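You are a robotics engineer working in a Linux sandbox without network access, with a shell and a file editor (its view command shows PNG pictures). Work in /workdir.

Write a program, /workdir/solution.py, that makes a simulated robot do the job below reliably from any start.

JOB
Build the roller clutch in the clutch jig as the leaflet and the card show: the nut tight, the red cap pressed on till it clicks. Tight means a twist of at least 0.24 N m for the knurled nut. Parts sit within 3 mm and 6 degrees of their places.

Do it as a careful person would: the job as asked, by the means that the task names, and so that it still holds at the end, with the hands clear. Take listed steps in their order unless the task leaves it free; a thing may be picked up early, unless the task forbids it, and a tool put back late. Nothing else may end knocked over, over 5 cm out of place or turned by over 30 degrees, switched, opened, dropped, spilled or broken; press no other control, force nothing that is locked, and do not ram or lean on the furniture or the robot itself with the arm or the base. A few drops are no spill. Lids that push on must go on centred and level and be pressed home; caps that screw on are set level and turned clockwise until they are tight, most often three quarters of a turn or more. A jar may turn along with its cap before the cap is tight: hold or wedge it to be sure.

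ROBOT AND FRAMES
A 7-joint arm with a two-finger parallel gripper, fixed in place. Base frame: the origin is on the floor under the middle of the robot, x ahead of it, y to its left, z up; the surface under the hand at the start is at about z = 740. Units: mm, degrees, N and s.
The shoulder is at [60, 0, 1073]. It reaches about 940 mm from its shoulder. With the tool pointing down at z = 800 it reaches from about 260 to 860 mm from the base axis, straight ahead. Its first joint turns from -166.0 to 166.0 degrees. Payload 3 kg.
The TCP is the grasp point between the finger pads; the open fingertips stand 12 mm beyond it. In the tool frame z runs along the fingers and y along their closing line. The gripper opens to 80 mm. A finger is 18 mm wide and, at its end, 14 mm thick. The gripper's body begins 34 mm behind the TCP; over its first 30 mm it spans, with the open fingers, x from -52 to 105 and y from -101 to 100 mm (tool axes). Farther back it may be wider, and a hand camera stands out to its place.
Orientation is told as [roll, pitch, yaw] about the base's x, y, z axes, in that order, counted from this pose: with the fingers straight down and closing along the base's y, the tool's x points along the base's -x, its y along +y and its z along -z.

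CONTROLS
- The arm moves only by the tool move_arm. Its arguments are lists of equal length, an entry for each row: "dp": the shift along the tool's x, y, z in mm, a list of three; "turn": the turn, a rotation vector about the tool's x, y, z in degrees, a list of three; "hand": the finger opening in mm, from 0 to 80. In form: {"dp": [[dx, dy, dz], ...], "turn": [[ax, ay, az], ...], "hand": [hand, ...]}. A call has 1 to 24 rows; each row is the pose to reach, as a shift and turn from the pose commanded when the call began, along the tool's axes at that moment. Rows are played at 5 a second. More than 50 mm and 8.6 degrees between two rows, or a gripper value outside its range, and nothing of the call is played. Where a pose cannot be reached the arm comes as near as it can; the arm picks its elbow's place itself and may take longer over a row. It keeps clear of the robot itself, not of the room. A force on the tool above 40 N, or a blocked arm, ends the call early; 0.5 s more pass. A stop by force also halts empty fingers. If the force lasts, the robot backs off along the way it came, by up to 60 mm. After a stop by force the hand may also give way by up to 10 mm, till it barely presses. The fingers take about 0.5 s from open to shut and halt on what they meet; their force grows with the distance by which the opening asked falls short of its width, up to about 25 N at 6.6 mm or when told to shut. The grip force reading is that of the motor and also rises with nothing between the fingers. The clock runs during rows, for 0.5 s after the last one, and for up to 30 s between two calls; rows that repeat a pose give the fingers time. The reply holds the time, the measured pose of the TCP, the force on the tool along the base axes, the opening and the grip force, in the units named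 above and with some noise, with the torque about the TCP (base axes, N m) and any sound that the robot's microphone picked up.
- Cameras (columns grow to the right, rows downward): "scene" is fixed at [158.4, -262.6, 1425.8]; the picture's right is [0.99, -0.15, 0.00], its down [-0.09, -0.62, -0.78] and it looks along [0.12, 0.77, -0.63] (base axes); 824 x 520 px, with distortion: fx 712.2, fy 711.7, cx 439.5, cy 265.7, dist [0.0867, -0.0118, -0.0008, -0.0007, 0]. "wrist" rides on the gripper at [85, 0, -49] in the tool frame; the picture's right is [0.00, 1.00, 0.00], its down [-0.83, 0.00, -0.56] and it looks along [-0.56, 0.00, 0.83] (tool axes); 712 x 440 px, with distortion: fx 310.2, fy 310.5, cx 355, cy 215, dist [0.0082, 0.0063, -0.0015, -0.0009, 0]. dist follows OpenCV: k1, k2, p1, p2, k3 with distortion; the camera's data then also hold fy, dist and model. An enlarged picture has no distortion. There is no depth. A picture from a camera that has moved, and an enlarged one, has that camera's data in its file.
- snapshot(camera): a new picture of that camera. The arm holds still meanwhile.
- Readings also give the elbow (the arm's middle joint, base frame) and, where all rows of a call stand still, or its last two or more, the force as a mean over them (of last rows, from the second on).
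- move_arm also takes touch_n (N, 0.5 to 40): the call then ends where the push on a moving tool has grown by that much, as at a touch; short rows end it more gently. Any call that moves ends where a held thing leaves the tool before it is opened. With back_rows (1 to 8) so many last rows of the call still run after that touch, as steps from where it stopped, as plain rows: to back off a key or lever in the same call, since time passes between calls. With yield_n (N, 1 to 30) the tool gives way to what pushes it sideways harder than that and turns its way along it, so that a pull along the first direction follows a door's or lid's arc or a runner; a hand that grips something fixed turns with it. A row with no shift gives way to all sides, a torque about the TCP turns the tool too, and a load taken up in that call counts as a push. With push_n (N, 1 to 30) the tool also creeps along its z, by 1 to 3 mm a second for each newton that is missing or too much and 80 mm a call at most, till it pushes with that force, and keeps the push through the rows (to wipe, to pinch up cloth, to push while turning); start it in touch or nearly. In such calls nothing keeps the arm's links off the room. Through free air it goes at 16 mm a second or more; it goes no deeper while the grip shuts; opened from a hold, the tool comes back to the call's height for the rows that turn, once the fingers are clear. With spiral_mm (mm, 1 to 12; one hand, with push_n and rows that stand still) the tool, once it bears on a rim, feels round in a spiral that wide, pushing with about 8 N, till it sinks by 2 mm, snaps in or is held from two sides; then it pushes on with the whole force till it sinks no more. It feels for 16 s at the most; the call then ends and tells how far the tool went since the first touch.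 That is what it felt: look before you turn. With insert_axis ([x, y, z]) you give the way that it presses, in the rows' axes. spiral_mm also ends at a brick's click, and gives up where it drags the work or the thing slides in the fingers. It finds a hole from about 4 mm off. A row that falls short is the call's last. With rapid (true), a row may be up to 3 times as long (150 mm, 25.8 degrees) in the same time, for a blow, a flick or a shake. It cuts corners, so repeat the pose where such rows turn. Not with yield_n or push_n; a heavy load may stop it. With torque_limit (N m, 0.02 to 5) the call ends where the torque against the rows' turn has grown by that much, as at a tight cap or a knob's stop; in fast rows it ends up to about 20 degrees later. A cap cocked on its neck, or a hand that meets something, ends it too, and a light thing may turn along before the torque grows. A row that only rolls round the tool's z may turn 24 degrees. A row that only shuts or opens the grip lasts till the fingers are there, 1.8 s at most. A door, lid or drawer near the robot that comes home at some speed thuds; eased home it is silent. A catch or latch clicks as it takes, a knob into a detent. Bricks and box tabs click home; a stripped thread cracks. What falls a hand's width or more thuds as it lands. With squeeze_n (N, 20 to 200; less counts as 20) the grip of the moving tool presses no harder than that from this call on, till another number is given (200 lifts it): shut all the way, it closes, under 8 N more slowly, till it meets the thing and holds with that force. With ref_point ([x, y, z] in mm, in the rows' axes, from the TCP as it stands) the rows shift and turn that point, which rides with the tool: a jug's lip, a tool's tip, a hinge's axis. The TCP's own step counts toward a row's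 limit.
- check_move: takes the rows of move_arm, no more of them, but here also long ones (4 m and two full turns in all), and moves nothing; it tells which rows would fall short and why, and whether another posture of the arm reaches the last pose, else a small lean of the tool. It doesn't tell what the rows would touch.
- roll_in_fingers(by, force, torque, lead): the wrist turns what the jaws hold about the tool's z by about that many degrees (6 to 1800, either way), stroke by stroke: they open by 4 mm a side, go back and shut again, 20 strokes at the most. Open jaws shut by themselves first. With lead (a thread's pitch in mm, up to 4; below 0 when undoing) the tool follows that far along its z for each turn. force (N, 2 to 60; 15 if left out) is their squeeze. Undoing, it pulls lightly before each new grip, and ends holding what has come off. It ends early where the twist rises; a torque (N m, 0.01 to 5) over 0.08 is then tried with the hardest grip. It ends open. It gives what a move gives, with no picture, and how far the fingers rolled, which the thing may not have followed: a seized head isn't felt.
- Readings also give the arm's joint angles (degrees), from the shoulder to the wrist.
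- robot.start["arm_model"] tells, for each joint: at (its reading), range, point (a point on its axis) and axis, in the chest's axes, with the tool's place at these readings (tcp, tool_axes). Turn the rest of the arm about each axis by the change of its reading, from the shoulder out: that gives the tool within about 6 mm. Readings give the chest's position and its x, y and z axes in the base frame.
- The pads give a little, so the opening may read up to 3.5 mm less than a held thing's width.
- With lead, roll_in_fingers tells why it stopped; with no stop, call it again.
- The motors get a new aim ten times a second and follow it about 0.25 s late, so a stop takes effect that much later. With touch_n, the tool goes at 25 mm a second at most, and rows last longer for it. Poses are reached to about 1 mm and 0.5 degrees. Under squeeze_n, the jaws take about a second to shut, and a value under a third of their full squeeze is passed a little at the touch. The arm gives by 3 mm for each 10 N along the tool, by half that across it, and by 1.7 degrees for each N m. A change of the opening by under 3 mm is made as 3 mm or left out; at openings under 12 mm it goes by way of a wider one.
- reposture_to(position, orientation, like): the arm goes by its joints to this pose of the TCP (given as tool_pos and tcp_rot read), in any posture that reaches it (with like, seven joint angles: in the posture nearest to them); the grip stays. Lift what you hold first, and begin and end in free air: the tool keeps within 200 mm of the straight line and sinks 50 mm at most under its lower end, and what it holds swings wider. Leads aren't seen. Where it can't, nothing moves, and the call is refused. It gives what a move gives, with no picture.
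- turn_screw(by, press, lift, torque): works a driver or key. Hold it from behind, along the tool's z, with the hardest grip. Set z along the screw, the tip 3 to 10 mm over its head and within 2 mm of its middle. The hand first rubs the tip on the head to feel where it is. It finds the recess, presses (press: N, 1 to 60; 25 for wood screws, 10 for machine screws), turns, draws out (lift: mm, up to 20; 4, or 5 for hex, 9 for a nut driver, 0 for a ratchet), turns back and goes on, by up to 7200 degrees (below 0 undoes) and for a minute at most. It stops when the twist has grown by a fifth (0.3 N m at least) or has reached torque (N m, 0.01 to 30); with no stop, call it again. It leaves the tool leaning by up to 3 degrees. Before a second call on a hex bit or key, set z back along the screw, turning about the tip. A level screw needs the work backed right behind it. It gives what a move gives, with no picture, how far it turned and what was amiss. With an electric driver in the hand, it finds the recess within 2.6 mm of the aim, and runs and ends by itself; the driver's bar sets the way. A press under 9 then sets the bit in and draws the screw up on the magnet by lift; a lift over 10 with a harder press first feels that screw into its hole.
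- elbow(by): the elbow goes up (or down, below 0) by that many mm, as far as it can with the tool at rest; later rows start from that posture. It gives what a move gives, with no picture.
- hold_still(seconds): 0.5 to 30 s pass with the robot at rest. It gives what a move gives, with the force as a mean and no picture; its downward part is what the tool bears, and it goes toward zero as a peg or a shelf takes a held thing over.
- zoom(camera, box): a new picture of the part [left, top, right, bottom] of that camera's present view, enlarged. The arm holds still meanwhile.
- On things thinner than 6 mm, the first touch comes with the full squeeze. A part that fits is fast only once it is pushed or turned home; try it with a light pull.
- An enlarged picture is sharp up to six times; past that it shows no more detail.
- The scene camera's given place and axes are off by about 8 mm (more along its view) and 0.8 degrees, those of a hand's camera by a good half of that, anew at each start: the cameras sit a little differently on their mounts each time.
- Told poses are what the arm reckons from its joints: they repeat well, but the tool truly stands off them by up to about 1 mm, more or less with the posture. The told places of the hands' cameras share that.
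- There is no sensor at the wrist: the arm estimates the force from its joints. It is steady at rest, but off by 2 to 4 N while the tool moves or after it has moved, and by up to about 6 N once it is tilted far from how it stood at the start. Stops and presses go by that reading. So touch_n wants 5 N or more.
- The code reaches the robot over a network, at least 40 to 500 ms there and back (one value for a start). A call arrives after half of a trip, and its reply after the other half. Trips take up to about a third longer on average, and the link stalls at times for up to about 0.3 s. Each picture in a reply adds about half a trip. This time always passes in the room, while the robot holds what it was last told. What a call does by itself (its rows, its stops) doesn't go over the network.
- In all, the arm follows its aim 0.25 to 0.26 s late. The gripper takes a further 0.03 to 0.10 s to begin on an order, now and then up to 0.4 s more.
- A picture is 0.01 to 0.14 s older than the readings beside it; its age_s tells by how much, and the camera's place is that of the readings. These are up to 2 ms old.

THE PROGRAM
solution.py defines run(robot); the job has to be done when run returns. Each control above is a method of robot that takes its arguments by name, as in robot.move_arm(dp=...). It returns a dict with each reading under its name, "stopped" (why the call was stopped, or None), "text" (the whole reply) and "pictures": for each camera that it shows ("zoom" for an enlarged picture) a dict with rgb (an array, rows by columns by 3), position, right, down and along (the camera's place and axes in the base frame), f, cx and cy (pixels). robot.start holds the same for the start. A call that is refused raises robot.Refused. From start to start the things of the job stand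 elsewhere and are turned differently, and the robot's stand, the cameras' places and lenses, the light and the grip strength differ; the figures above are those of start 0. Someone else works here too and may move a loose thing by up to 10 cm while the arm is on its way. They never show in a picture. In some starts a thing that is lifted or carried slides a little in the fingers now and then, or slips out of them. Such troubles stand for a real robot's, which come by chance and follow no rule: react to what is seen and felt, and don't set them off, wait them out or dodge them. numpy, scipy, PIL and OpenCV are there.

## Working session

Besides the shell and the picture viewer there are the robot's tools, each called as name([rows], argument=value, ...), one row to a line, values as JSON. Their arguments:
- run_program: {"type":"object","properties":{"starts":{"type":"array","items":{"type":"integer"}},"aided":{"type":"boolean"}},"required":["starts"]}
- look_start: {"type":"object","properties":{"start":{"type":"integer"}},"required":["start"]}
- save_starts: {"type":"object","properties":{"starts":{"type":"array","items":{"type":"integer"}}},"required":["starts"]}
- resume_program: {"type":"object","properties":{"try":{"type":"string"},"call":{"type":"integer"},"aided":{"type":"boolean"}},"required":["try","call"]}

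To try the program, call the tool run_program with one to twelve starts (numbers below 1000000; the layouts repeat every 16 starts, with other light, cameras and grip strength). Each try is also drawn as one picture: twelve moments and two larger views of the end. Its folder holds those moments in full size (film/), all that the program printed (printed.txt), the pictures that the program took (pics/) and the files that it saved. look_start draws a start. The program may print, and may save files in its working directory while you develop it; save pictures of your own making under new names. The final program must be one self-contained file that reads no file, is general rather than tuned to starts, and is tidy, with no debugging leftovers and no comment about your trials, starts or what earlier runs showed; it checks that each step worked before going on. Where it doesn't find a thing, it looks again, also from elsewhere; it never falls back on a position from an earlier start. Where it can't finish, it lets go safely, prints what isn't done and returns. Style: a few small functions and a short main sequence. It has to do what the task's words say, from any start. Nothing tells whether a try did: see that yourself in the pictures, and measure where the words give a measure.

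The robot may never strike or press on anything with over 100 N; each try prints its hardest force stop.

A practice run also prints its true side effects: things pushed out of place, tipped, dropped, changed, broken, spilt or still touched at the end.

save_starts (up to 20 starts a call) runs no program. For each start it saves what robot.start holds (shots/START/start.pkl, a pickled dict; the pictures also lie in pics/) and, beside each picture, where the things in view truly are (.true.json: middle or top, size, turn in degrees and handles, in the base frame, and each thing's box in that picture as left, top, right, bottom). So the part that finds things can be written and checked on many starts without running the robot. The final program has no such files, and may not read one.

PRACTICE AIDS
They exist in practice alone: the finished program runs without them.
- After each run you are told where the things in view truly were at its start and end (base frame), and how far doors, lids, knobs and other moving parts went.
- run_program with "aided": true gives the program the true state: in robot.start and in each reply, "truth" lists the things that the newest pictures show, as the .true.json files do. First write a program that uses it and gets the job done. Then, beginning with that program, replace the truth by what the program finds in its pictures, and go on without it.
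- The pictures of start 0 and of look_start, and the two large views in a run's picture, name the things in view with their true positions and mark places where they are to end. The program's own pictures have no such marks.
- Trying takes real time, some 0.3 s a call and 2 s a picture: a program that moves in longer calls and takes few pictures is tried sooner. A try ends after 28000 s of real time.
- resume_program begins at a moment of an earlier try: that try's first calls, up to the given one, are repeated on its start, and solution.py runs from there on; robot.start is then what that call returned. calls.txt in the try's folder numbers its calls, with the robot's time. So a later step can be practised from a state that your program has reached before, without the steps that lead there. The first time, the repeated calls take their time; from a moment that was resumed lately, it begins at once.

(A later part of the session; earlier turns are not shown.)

View /workdir/pics/a.png

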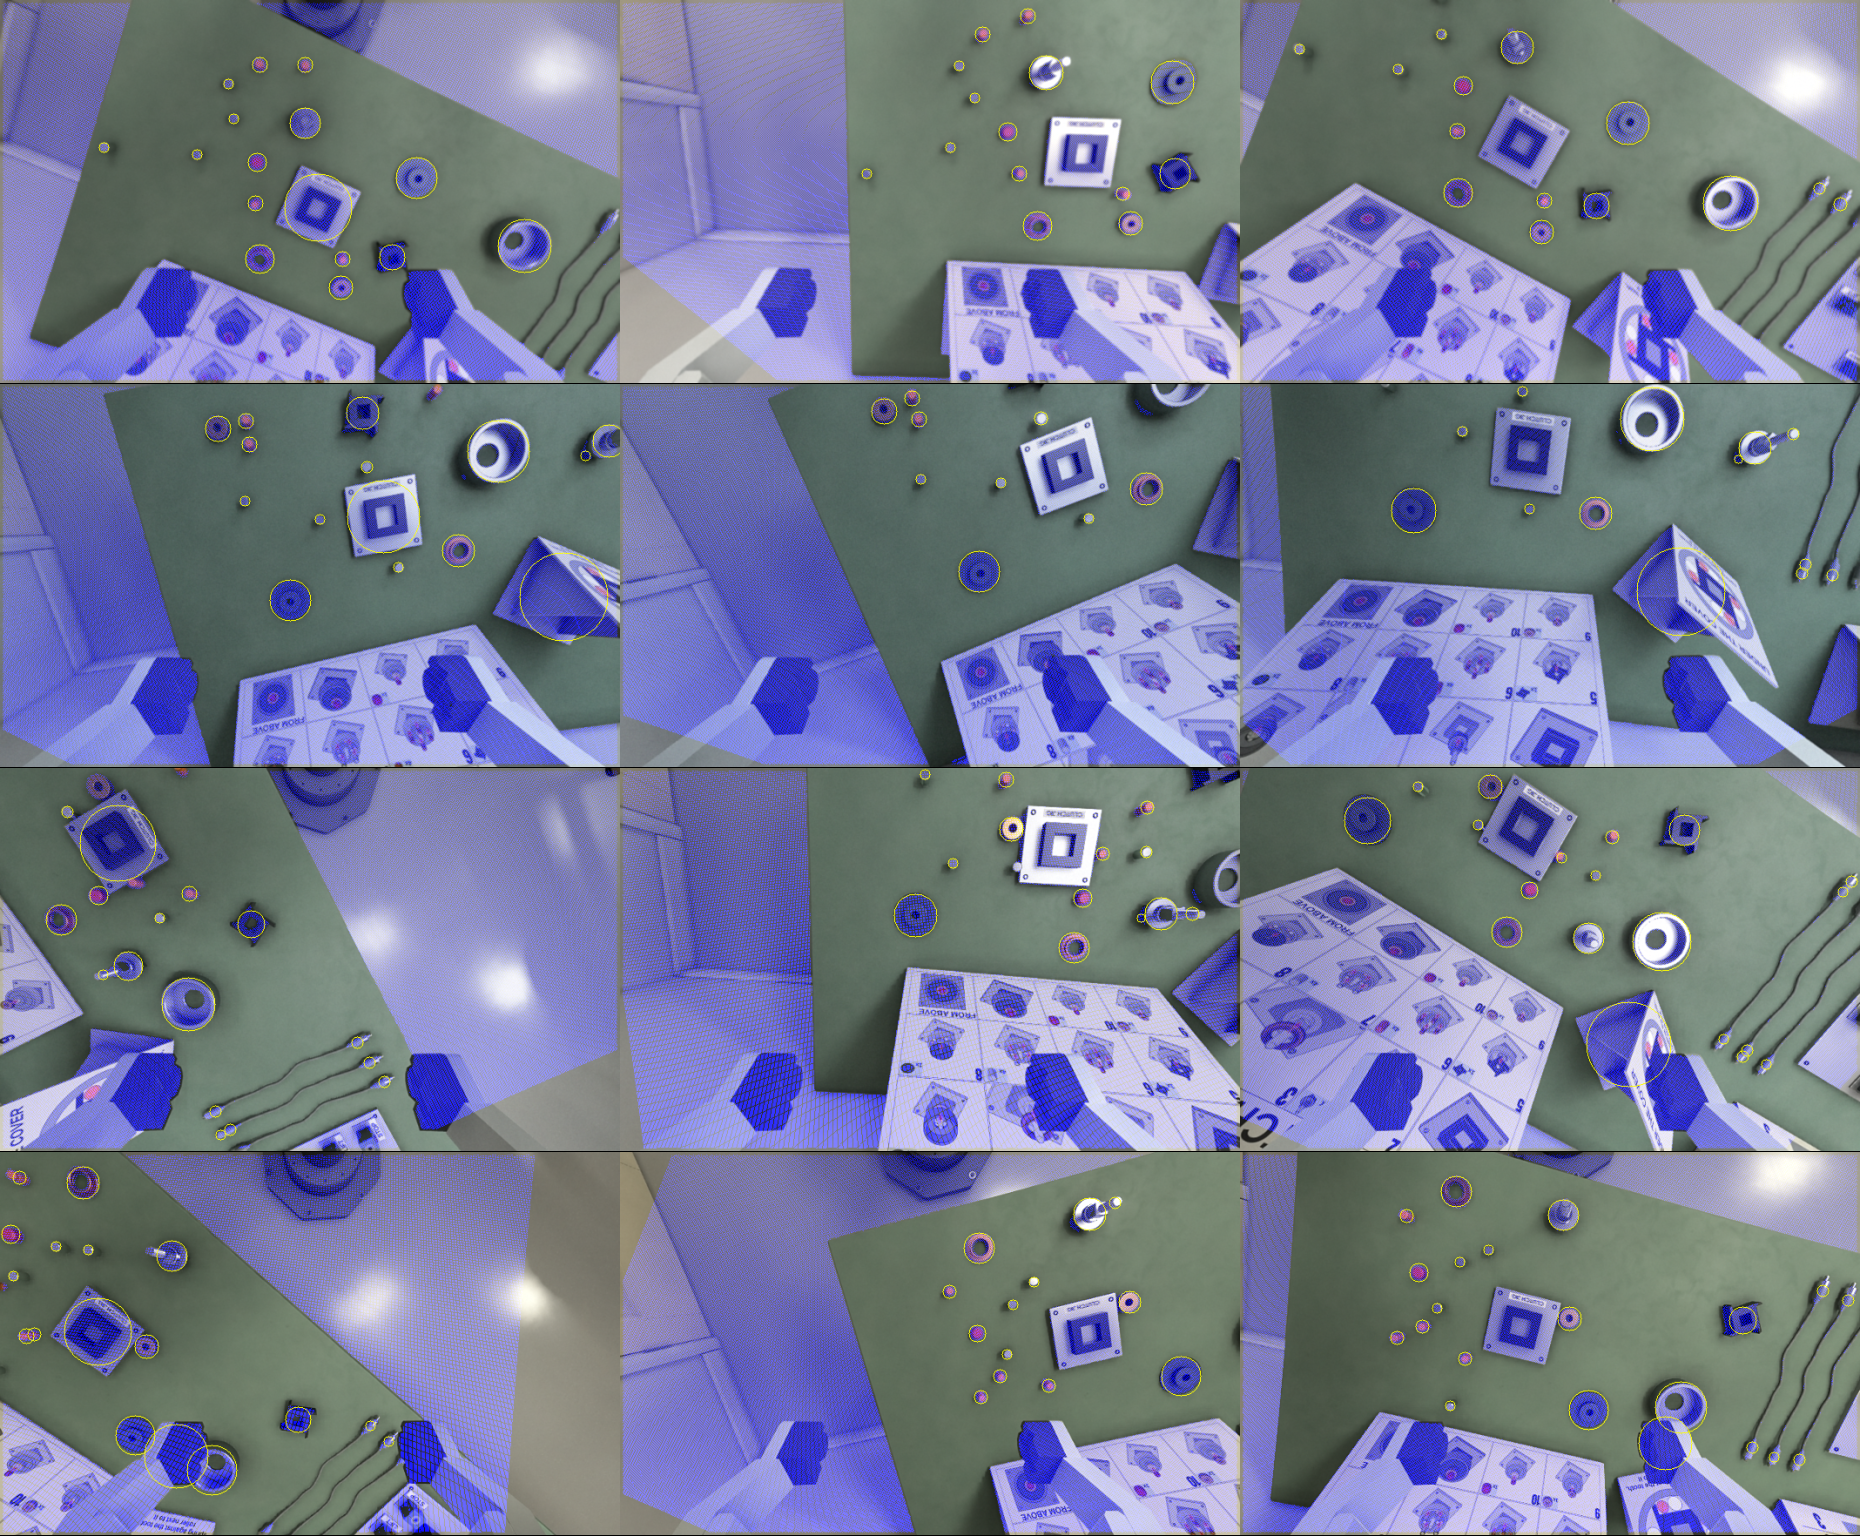

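```bash
cd /workdir; ls dev; cat dev/build.sh; cat dev/p1_shapes.py
```

```text
__pycache__
base.py
build.sh
cal7.npy
clutch.py
fit.py
g.py
harness.py
mech.py
p1_shapes.py
p2_vision.py
p3_arm.py
p4_bench.py
p5_find_calib.py
t1.py
t2.py
t3.py
t4.py
cd /workdir/dev; cat p[0-9]_*.py > clutch.py; python3 -c "import clutch"
"""Builds the roller clutch in its jig.

The hand camera is calibrated on the jig. Each part is then found from above, measured by fitting
its edges, gripped, measured again in the fingers, set in by touch and inspected in its place.
Lengths are in mm and angles in degrees; a pose is a 4 x 4 matrix in the base frame.
"""
import itertools
from dataclasses import dataclass, field, replace
from functools import cached_property

import cv2
import numpy as np
from scipy import ndimage
from scipy.spatial.transform import Rotation

TABLE = 740.0                                   # nominal height of the bench
SHOULDER = np.array([60.0, 0.0, 1073.0])
FINGERTIP = 12.0                                # how far the fingertips stand beyond the TCP
UP = np.array([0.0, 0.0, 1.0])


class Unfinished(Exception):
    """The job cannot go on; the text says why."""


# ---------------------------------------------------------------- poses

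def pose(position=(0, 0, 0), yaw=0.0, pitch=0.0, roll=0.0):
    result = np.eye(4)
    result[:3, :3] = Rotation.from_euler("xyz", [roll, pitch, yaw], degrees=True).as_matrix()
    result[:3, 3] = position
    return result


def tool_pose(position, yaw, pitch=0.0, roll=0.0):
    """The tool's pose for angles as the robot tells them: all zero is fingers down."""
    return pose(position, yaw, pitch, roll) @ np.diag([-1.0, 1.0, -1.0, 1.0])


def carried(frame, points):
    return np.asarray(points, float) @ frame[:3, :3].T + frame[:3, 3]


def shifted(frame, by):
    return pose(by) @ frame


def nudged(frame, change):
    """The frame moved by (shift, rotation vector) along its own axes."""
    step = pose(change[:3])
    step[:3, :3] = Rotation.from_rotvec(change[3:6], degrees=True).as_matrix()
    return frame @ step


def yaw_of(frame):
    """The heading that the frame's y axis gives; a lean about that axis leaves it alone."""
    return np.degrees(np.arctan2(-frame[0, 1], frame[1, 1]))


def tilt_of(frame):
    return np.degrees(np.arccos(np.clip(frame[2, 2], -1, 1)))


def bearing(point):
    return np.degrees(np.arctan2(point[1] - SHOULDER[1], point[0] - SHOULDER[0]))


def wrapped(angle, period=360.0):
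    return (angle + period / 2) % period - period / 2


def apart(a, b):
    """The level distance between two frames."""
    return np.linalg.norm(a[:2, 3] - b[:2, 3])


# ---------------------------------------------------------------- shapes
# An edge is an array of samples (x, y, z, tangent). A solid is a round or square tube
# (norm, inner half width, outer half width, bottom, top) that may hide edges from a camera.

ROUND, SQUARE = 2, np.inf


def rings(*circles, centre=(0, 0)):
    samples = []
    for radius, z in circles:
        a = np.linspace(0, 2 * np.pi, int(24 + 2.5 * radius), endpoint=False)
        samples.append(np.c_[centre[0] + radius * np.cos(a), centre[1] + radius * np.sin(a),
                             np.full_like(a, z), -np.sin(a), np.cos(a), 0 * a])
    return np.vstack(samples)


def fourfold(*corners):
    """The path through these corners and its three copies at quarter turns."""
    samples = []
    for a, b in zip(np.array(corners, float), np.array(corners[1:], float)):
        length = np.linalg.norm(b - a)
        along = np.linspace(0.1, 0.9, int(3 + min(length, 50) / 2))[:, None]
        samples.append(np.c_[a + along * (b - a), np.tile((b - a) / length, (len(along), 1))])
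    path = np.vstack(samples)
    turns = [pose(yaw=90 * k) for k in range(4)]
    return np.vstack([np.c_[carried(t, path[:, :3]), carried(t, path[:, 3:])] for t in turns])


def squares(*outlines):
    return np.vstack([fourfold((half, -half, z), (half, half, z)) for half, z in outlines])


def star_edges(hand):
    """The cam star; hand (1 or -1) tells at which end of each face the tooth stands."""
    outline = [(20.5, -28.3), (20.5, 15.8), (31.4, 15.8), (28.3, 20.5)]
    return np.vstack([fourfold(*[(x, hand * y, z) for x, y in outline]) for z in (0, 19)]
                     + [squares((9.4, 19))])


@dataclass(frozen=True, eq=False)
class Kind:
    name: str
    radius: float
    height: float
    edges: np.ndarray
    solids: list
    width: float = 0.0          # across the place where it is gripped
    tips: float = 0.0           # height of the fingertips over its foot in that grip
    seat: float = 0.0           # height of its foot over the bench once it is built in
    square: bool = False        # whether its turn matters
    hand: int = 1


JIG = Kind("clutch jig", 77, 24,
           np.vstack([squares((54.65, 10), (29.85, 10), (29.85, 24), (15.45, 24))]
                     + [rings((3.95, 11.1), centre=c) for c in itertools.product((-45.85, 45.85), repeat=2)]),
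           [(SQUARE, 0, 54.65, 0, 10), (SQUARE, 15.45, 29.85, 10, 24)], square=True)
SHAFT = Kind("clutch shaft", 23, 81,
             np.vstack([rings((22.4, 19), (13, 19), (13, 27.7), (12.2, 28.5), (6, 79.6), (5, 81)),
                        squares((15, 0), (9, 28.5), (8.7, 47.8)), fourfold((8.8, 8.8, 29), (8.8, 8.8, 47))]),
             [(SQUARE, 0, 15, 0, 14), (ROUND, 0, 22.4, 14, 19), (ROUND, 0, 12.6, 19, 28.5),
              (SQUARE, 0, 8.7, 28.5, 48), (ROUND, 0, 5.8, 48, 80.5)],
             width=18, tips=38, seat=10, square=True)
BUSH = Kind("bronze bush", 22, 9,
            rings((22, 2.3), (21.3, 3), (16.5, 3), (16.5, 8.3), (15.8, 9), (14.2, 9), (13.5, 8.3)),
            [(ROUND, 13.5, 21.7, 0, 2.8), (ROUND, 13.8, 16.2, 2.8, 8.8)], width=33, tips=4, seat=30)
DRUM = Kind("clutch drum", 43, 30, rings((43, 0.8), (43, 29), (42, 30), (37, 30), (36, 29)),
            [(ROUND, 17, 42.6, 0, 5), (ROUND, 36.4, 42.6, 5, 29.7)], width=7, tips=18, seat=33)
STARS = [Kind("cam star", 35.4, 19, star_edges(hand), [(SQUARE, 9.4, 20.5, 0, 19)],
              width=41, tips=12, seat=39, square=True, hand=hand) for hand in (1, -1)]
SPRING = Kind("rubber spring", 6, 20, rings((6, 0.8), (6, 19), (5, 20)), [(ROUND, 0, 5.8, 0, 19.6)],
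              width=12, tips=13, seat=38)
ROLLER = Kind("steel roller", 7, 20, rings((7, 0.8), (7, 19), (6, 20)), [(ROUND, 0, 6.8, 0, 19.6)],
              width=14, tips=13, seat=38)
COVER = Kind("clutch cover", 35.5, 13,
             rings((35.5, 0.3), (35.3, 2.9), (18, 3), (18, 12.2), (17.2, 13), (7.2, 13), (6.45, 12.2)),
             [(ROUND, 6.5, 35.3, 0, 3), (ROUND, 6.8, 17.7, 3, 12.8)], width=36, tips=5, seat=59)
NUT = Kind("knurled nut", 16, 11, rings((15.4, 0), (15.35, 11), (6.45, 11), (6.4, 0)),
           [(ROUND, 6.4, 15.3, 0, 11)], width=31, tips=3, seat=72)
CAP = Kind("thread cap", 9.5, 13.5, rings((9.5, 0), (9.5, 11), (7, 13.5)),
           [(ROUND, 0, 9.4, 0, 11), (ROUND, 0, 7.5, 11, 13.2)], width=19, tips=4, seat=80)


@dataclass(eq=False)
class Part:
    kind: Kind
    frame: np.ndarray           # the origin is the middle of its foot
    score: float = 0.0          # the share of its edges that the picture showed

    def point(self, share=0.5):
        return carried(self.frame, UP * self.kind.height * share)

    def covers(self, points):
        local = carried(np.linalg.inv(self.frame), points)
        inside = np.zeros(local.shape[:-1], bool)
        for norm, inner, outer, bottom, top in self.kind.solids:
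            r = np.linalg.norm(local[..., :2], norm, axis=-1)
            inside |= ((r > inner + 0.2 if inner else True) & (r < outer - 0.2)
                       & (local[..., 2] > bottom + 0.2) & (local[..., 2] < top - 0.2))
        return inside


@dataclass
class Fingers:
    """The two fingers, as something that hides edges."""
    frame: np.ndarray
    opening: float

    def covers(self, points):
        x, y, z = np.moveaxis(carried(np.linalg.inv(self.frame), points), -1, 0)
        out = np.abs(y) - self.opening / 2
        return (np.abs(x) < 11) & (out > -1.5) & (out < 17 + np.maximum(-z, 0)) & (z < FINGERTIP + 1.5)
```

```bash
cd /workdir; cat dev/p2_vision.py
```

```text
# ---------------------------------------------------------------- pictures and edge fitting

class Picture:
    """A picture with its camera; mount is the correction to the camera's told pose."""

    def __init__(self, shot, mount, fingers):
        self.shot, self.rgb, self.fingers = shot, np.ascontiguousarray(shot["rgb"]), fingers
        self.told = pose(shot["position"])
        axes = np.array([shot["right"], shot["down"], shot["along"]]).T
        self.told[:3, :3] = Rotation.from_matrix(axes).as_matrix()
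        self.size = np.array(self.rgb.shape[1::-1])
        self.remount(mount)

    def remount(self, mount):
        self.frame = nudged(self.told, mount)
        self.eye = self.frame[:3, 3]

    def project(self, points):
        seen = (points - self.eye) @ self.frame[:3, :3]
        depth = np.maximum(seen[..., 2], 1.0)
        x, y = np.clip(seen[..., 0] / depth, -2, 2), np.clip(seen[..., 1] / depth, -2, 2)
        if self.shot.get("dist") is not None:
            k1, k2, p1, p2, k3 = self.shot["dist"]
            r = np.minimum(x * x + y * y, 2.5)
            gain = 1 + r * (k1 + r * (k2 + r * k3))
            x, y = (x * gain + 2 * p1 * x * y + p2 * (r + 2 * x * x),
                    y * gain + p1 * (r + 2 * y * y) + 2 * p2 * x * y)
        f = self.shot["f"]
        return np.stack([f * x + self.shot["cx"], self.shot.get("fy", f) * y + self.shot["cy"]], -1)

    def scale(self, point):
        """Pixels for each mm at that point."""
        return self.shot["f"] / max((point - self.eye) @ self.frame[:3, 2], 1.0)

    def shows(self, points, margin=3):
        uv = self.project(points)
        return ((uv > margin) & (uv < self.size - 1 - margin)).all(-1)

    def sees(self, points, bodies=()):
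        """Which points are in the picture with neither a finger nor one of the bodies before them."""
        rays = self.eye - points
        lengths = np.linalg.norm(rays, axis=1, keepdims=True)
        steps = np.r_[np.arange(0.4, 6, 0.4), np.arange(6, 110, 1.5)][:, None, None]
        near = points + np.minimum(steps / lengths, 1) * rays
        far = self.eye - np.minimum(np.arange(50, 130, 2.5)[:, None, None] / lengths, 1) * rays
        hidden = self.fingers.covers(far).any(0)
        for body in bodies:
            hidden |= body.covers(near).any(0)
        return ~hidden & self.shows(points)

    @cached_property
    def smooth(self):
        return cv2.GaussianBlur(self.rgb.astype(np.float32), (0, 0), 1.0)

    @cached_property
    def edge_field(self):
        """Thin colour edges as (cos, sin) of twice their direction, weaker for faint ones."""
        gx, gy = (cv2.Sobel(self.smooth, cv2.CV_32F, *d) / 8 for d in ((1, 0), (0, 1)))
        best = (gx * gx + gy * gy).argmax(2)[..., None]
        gx, gy = (np.take_along_axis(g, best, 2)[..., 0] for g in (gx, gy))
        size = np.hypot(gx, gy) + 1e-6
        floor = max(1.0, 3 * np.median(size))
        thin = cv2.Canny((64 * gx).astype(np.int16), (64 * gy).astype(np.int16),
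                         48 * floor, 72 * floor, L2gradient=True) > 0
        weight = thin / ((size + floor) * size)
        return np.dstack([(gx * gx - gy * gy) * weight, 2 * gx * gy * weight]).astype(np.float32)

    def agreement(self, uv, normals, blur):
        """For each sample, how well an edge of its direction runs within blur pixels of it."""
        spread = cv2.GaussianBlur(self.edge_field, (0, 0), blur) * (2.6 * blur)
        found = sample(spread, uv)
        nx, ny = normals[..., 0], normals[..., 1]
        return np.clip(found[..., 0] * (nx * nx - ny * ny) + found[..., 1] * 2 * nx * ny, -0.3, 1)

    def edge_offsets(self, uv, normals, reach):
        """For each sample, the way along its normal to the nearest clear edge, and if there is one."""
        steps = np.arange(-reach - 1.25, reach + 1.3, 0.5)
        colours = sample(self.smooth, uv[:, None] + normals[:, None] * steps[:, None], cv2.INTER_CUBIC)
        slope = 2 * np.linalg.norm(np.diff(colours, axis=1), axis=2)
        before, here, after, way = slope[:, :-2], slope[:, 1:-1], slope[:, 2:], steps[1:-2] + 0.25
        merit = (here >= before) * (here > after) * (here > 2) * np.sqrt(here) * np.exp(-1.4 * (way / reach) ** 2)
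        best = np.arange(len(uv)), merit.argmax(1)
        bend = np.minimum(before[best] - 2 * here[best] + after[best], -1e-6)
        return way[best[1]] + np.clip(0.25 * (before[best] - after[best]) / bend, -0.5, 0.5), merit[best] > 0


def sample(image, uv, interpolation=cv2.INTER_LINEAR):
    uv = uv.astype(np.float32)
    return cv2.remap(image, uv[..., 0], uv[..., 1], interpolation)


def drawn(picture, frame, edges):
    """Where the edge samples of a thing in this pose fall in the picture, and their normals."""
    uv = picture.project(carried(frame, edges[:, :3]))
    along = picture.project(carried(frame, edges[:, :3] + 0.1 * edges[:, 3:])) - uv
    along /= np.linalg.norm(along, axis=1, keepdims=True) + 1e-9
    return uv, np.c_[along[:, 1], -along[:, 0]]


def visible_edges(picture, part, others=()):
    edges = part.kind.edges
    return edges[picture.sees(carried(part.frame, edges[:, :3]), [part, *others])]


def match(picture, part, others=()):
    """The share of the part's visible edges that the picture bears out."""
    edges = visible_edges(picture, part, others)
    if len(edges) < 12:
        return 0.0
    uv, normals = drawn(picture, part.frame, edges)
    return float(picture.agreement(uv[None], normals, max(1.2, 0.2 * picture.scale(part.point()))).mean())


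def search(picture, part, spans, others=()):
    """Tries poses on ever finer grids; spans bound the shifts and turns along the part's axes."""
    scale, spans = picture.scale(part.point()), np.array(spans, float)
    lever = np.radians(max(part.kind.radius, part.kind.height / 2))
    per_unit = np.array([1, 1, 1, lever, lever, lever])
    step = max(0.5, 1.2 / scale)
    while np.prod(2 * np.ceil(spans * per_unit / step) + 1) > 6000:
        step *= 1.2
    while True:
        edges = visible_edges(picture, part, others)
        edges = edges[::1 + len(edges) // 250]
        if len(edges) < 12:
            return part
        counts = np.ceil(spans * per_unit / step).astype(int)
        shifts, turns = (np.array(list(itertools.product(*[np.linspace(-spans[k], spans[k], 2 * counts[k] + 1)
                                                           for k in axes]))) for axes in ((0, 1, 2), (3, 4, 5)))
        frames = [nudged(part.frame, np.r_[0, 0, 0, turn]) for turn in turns]
        moves = (shifts @ part.frame[:3, :3].T)[:, None]
        uv = np.vstack([picture.project(carried(frame, edges[:, :3]) + moves) for frame in frames])
        normals = np.repeat([drawn(picture, frame, edges)[1] for frame in frames], len(shifts), 0)
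        best = picture.agreement(uv, normals, max(1.0, 0.6 * step * scale)).mean(1).argmax()
        part = Part(part.kind, nudged(part.frame, np.r_[shifts[best % len(shifts)], turns[best // len(shifts)]]))
        if step * scale <= 1.5:
            return part
        spans, step = np.minimum(spans, 1.2 * step / per_unit), 0.4 * step


def refine(scene, slack, reaches):
    """Robust least squares that draws edges onto pictures.

    scene(x) gives (picture, frame, edges) for each view; x starts at zero, and slack tells how far
    each of its entries may be expected to move.
    """
    x, stiffness = np.zeros(len(slack)), np.diag(8 / np.maximum(slack, 1e-4) ** 2)
    for reach in reaches:
        views = scene(x)
        marks = [drawn(*view) for view in views]
        offsets, found = (np.concatenate(a) for a in zip(*[
            view[0].edge_offsets(*mark, reach) for view, mark in zip(views, marks)]))
        uv, normals = (np.vstack(a) for a in zip(*marks))
        slopes = np.array([
            ((np.vstack([p.project(carried(f, e[:, :3])) for p, f, e in scene(x + h)]) - uv) * normals).sum(1)
            for h in 0.01 * np.eye(len(x))]) / 0.01
        weights = found * 1.0
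        for _ in range(8):
            step = np.linalg.solve((slopes * weights) @ slopes.T + stiffness,
                                   (slopes * weights) @ offsets - stiffness @ x)
            weights = found / (1 + ((offsets - step @ slopes) / max(0.7, reach / 3)) ** 2) ** 2
        x += step
    return x


def measure(picture, guess, spans, others=(), slack=None):
    """The part's pose from one picture: a search within spans, then a fine fit within slack."""
    part = search(picture, guess, spans, others)
    edges = visible_edges(picture, part, others)
    if len(edges) < 12:
        return part
    change = refine(lambda x: [(picture, nudged(part.frame, x), edges)],
                    np.array(spans if slack is None else slack, float), (3, 2, 2))
    part = Part(part.kind, nudged(part.frame, change))
    part.score = match(picture, part, others)
    return part
```

```bash
cd /workdir; cat dev/p3_arm.py dev/p4_bench.py dev/p5_find_calib.py
```

```text
# ---------------------------------------------------------------- the arm

def way(start, target):
    """The shift and the rotation vector that lead from one pose to another, along the first's axes."""
    step = np.linalg.inv(start) @ target
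    return np.r_[step[:3, 3], Rotation.from_matrix(step[:3, :3]).as_rotvec(degrees=True)]


def twist_of(frame):
    """The tool's heading from the arm's plane, counted within the range of the last joint."""
    return wrapped(yaw_of(frame) - bearing(frame[:3, 3]) - 45) + 45


def swing(start, end, count=8):
    """Poses on the straight line between two, turning the way that the last joint allows."""
    turn = twist_of(end) - twist_of(start) + wrapped(bearing(end[:3, 3]) - bearing(start[:3, 3]))
    lean = way(start, pose(yaw=-turn) @ end)[3:]
    path = [pose(yaw=turn * k) @ nudged(start, np.r_[0, 0, 0, lean * k]) for k in np.linspace(0, 1, count + 1)]
    for frame, position in zip(path, np.linspace(start[:3, 3], end[:3, 3], count + 1)):
        frame[:3, 3] = position
    return path[1:]


class Arm:
    """The robot, moved by absolute poses, with the latest readings and its hand camera.

    frame is the measured pose of the tool. aim is the commanded one, from which rows count; the
    tool lands within a millimetre of it, so each landing in free air refines what is known of it.
    """

    def __init__(self, robot):
        self.robot, self.mount = robot, np.zeros(6)
        self.take(robot.start)
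        self.aim, self.landings, self.hand = self.frame, 1, min(80.0, self.opening)
        self.lens = robot.start["pictures"]["wrist"]
        self.camera = np.linalg.inv(self.frame) @ self.picture(self.lens).told

    def take(self, reply):
        self.reply = reply
        self.frame = tool_pose(reply["tool_pos"], *reply["tcp_rot"][::-1])
        self.opening, self.force = reply["opening"], np.array(reply["wrist_force"])
        return reply["stopped"]

    def call(self, control, **arguments):
        """A control that picks its own way."""
        stopped = self.take(getattr(self.robot, control)(**arguments))
        self.aim, self.landings = self.frame, 0
        return stopped

    def move(self, *targets, hand=None, step=45.0, rest=0, **options):
        """Goes through the poses in rows of at most step mm. Returns why it stopped, or None."""
        self.hand = self.hand if hand is None else float(np.clip(hand, 0, 80))
        path = [self.aim]
        for target in targets:
            start, change = path[-1], way(path[-1], target)
            count = int(max(np.linalg.norm(change[:3]) / step, np.linalg.norm(change[3:]) / 8)) + 1
            path += [nudged(start, change * (k + 1) / count) for k in range(count)]
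        path += [path[-1]] * rest
        for first in range(0, len(path) - 1, 20):
            stopped = self.play(path[first:first + 21], options)
            if stopped:
                return stopped
        return None

    def play(self, path, options):
        rows = np.array([way(path[0], frame) for frame in path[1:]])
        stopped = self.take(self.robot.move_arm(dp=rows[:, :3].tolist(), turn=rows[:, 3:].tolist(),
                                                hand=[self.hand] * len(rows), **options))
        self.aim = path[-1]
        if stopped:
            line = [nudged(a, way(a, b) * k) for a, b in zip(path, path[1:]) for k in np.linspace(0, 1, 12)]
            self.aim = min(line, key=lambda frame: np.linalg.norm(way(frame, self.frame)))
        error = way(self.aim, self.frame)
        if np.linalg.norm(error[:3]) > 1.5 or np.linalg.norm(error[3:]) > 1:
            self.aim, self.landings = self.frame, 1
        elif not options and np.linalg.norm(rows[-1]) > 3:
            self.landings = min(self.landings + 1, 12)
            self.aim = nudged(self.aim, error / self.landings)
        return stopped

    def grip(self, opening, **options):
        return self.move(hand=opening, rest=2, **options)

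    def picture(self, shot):
        return Picture(shot, self.mount, Fingers(self.frame, self.opening))

    def snapshot(self):
        return self.picture(self.robot.snapshot(camera="wrist")["pictures"]["wrist"])

    def enlarged(self, box):
        return self.picture(self.robot.zoom(camera="wrist", box=[int(v) for v in box])["pictures"]["zoom"])

    def close_up(self, point, radius):
        """An enlarged picture of what lies within radius of the point."""
        view = self.picture(self.lens)
        view.told = self.frame @ self.camera
        view.remount(self.mount)
        half = view.size / 2 * np.clip(2 * radius * view.scale(point) / view.size[1], 1 / 6, 0.95)
        middle = np.clip(view.project(point), half, view.size - half)
        return self.enlarged([*(middle - half), *(middle + half)])


# ---------------------------------------------------------------- the bench seen from above

class Plan:
    """A square grid laid on the bench around a point."""
    CELL, COUNT = 2.0, 700

    def __init__(self, middle):
        self.corner = middle - np.array([1, 1, 0]) * self.CELL * self.COUNT / 2
        self.points = self.point(np.moveaxis(np.mgrid[:self.COUNT, :self.COUNT], 0, -1))

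    def point(self, cell):
        return self.corner + self.CELL * np.concatenate([cell, 0 * cell[..., :1]], -1)

    def cell(self, points):
        return (points[..., :2] - self.corner[:2]) / self.CELL

    def read(self, grid, points):
        i, j = np.moveaxis(np.clip(self.cell(points).round().astype(int), 0, self.COUNT - 1), -1, 0)
        return grid[i, j]

    def hull(self, points):
        mask = np.zeros((self.COUNT, self.COUNT), np.uint8)
        corners = cv2.convexHull(self.cell(points)[:, ::-1].round().astype(np.int32))
        return cv2.fillConvexPoly(mask, corners, 1) > 0

    def depth(self, mask):
        """For each cell of the mask, its distance from the mask's border."""
        return ndimage.distance_transform_edt(mask) * self.CELL

    def bare(self, picture):
        """Where the picture shows the bench's own colour, be it in light or in shade."""
        logs = np.log(sample(picture.smooth, picture.project(self.points)) + 3)
        tint, shown = logs[..., [0, 2]] - logs[..., [1]], picture.shows(self.points)
        green = shown & (tint[..., 0] < np.percentile(tint[shown][:, 0], 30)) & (logs[..., 1] > 3.5)
        bare = np.linalg.norm((tint - np.median(tint[green], 0)) * (1, 0.8), axis=-1) < 0.115
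        return bare & shown & (logs[..., 1] > np.median(logs[green][:, 1]) - 1.1)

    def hidden(self, picture, parts, margin=4.0):
        """The cells that these parts hide from the camera."""
        mask = np.zeros((self.COUNT, self.COUNT), bool)
        for part in parts:
            rays = carried(part.frame, part.kind.edges[:, :3]) - picture.eye
            ground = picture.eye + rays * (self.corner[2] - picture.eye[2]) / rays[:, 2:]
            mask |= self.hull(np.vstack([ground, carried(part.frame, part.kind.edges[:, :3])]))
        return self.depth(~mask) <= margin if parts else mask

    def spots(self, picture, bare, known):
        """Middle and inner radius of each patch on the bench that no known part accounts for."""
        bare = bare | self.hidden(picture, known)
        labels, _ = ndimage.label(bare)
        bare &= np.bincount(labels.ravel())[labels] * self.CELL ** 2 > 80 ** 2
        depth = ndimage.gaussian_filter(self.depth(~bare), 0.7)
        peaks = np.argwhere((depth == ndimage.maximum_filter(depth, 7)) & (depth > 3.3) & (depth < 75))
        found = []
        for cell in sorted(peaks, key=lambda cell: -depth[tuple(cell)]):
            point, radius = self.point(cell), depth[tuple(cell)]
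            around = point + rings((1.45 * radius + 8, 0))[:, :3]
            if self.read(bare, around).mean() > 0.5 and all(np.linalg.norm(point - p) > r + 2 for p, r in found):
                found.append((point, radius))
        return found

def facing(point, distance, yaw, pitch=0.0):
    """The tool's pose with the point this far ahead of the TCP."""
    return tool_pose(point, yaw, pitch) @ pose((0, 0, -distance))


def calibrate(arm, jig):
    """Finds the true mount of the hand camera from several views of the jig. Returns the jig."""
    ahead, views = bearing(jig.point()), []
    for turn, pitch, distance, aside in ((0, 0, 220, 100), (0, 25, 130, 0), (-90, 0, 90, 0),
                                         (90, 0, 90, 0), (0, 0, 90, 0)):
        arm.move(*swing(arm.aim, facing(jig.point(1), distance, ahead + turn, pitch) @ pose((0, aside, 0))), rest=1)
        picture = arm.close_up(jig.point(), 80)
        seen = measure(picture, jig, (14, 14, 0, 0, 0, 4))
        seen = measure(picture, seen, (5, 5, 8, 0, 0, 0), slack=(5, 5, 8, 1, 1, 2))
        if seen.score > 0.4:
            views.append((picture, seen))
    if len(views) < 4:
        return None
    system = np.vstack([np.c_[np.eye(3), -picture.frame[:3, :3]] for picture, _ in views] + [0.2 * np.eye(6)[3:]])
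    places = np.concatenate([seen.frame[:3, 3] for _, seen in views] + [np.zeros(3)])
    place, shift = np.split(np.linalg.lstsq(system, places, rcond=None)[0], 2)
    start, mount = pose(place, yaw_of(views[-1][1].frame)), arm.mount + np.r_[shift, 0, 0, 0]
    edges = [visible_edges(picture, seen) for picture, seen in views]

    def scene(x):
        for picture, _ in views:
            picture.remount(mount + x[6:])
        return [(picture, nudged(start, x), e) for (picture, _), e in zip(views, edges)]

    x = refine(scene, np.array([5, 5, 5, 0, 0, 2, 5, 5, 5, 1, 1, 1]), (8, 6, 4, 3, 2, 2))
    scene(x)
    jig = Part(JIG, nudged(start, x))
    jig.score = np.median([match(picture, jig) for picture, _ in views])
    if jig.score < 0.45:
        return None
    arm.mount = mount + x[6:]
    return jig
```

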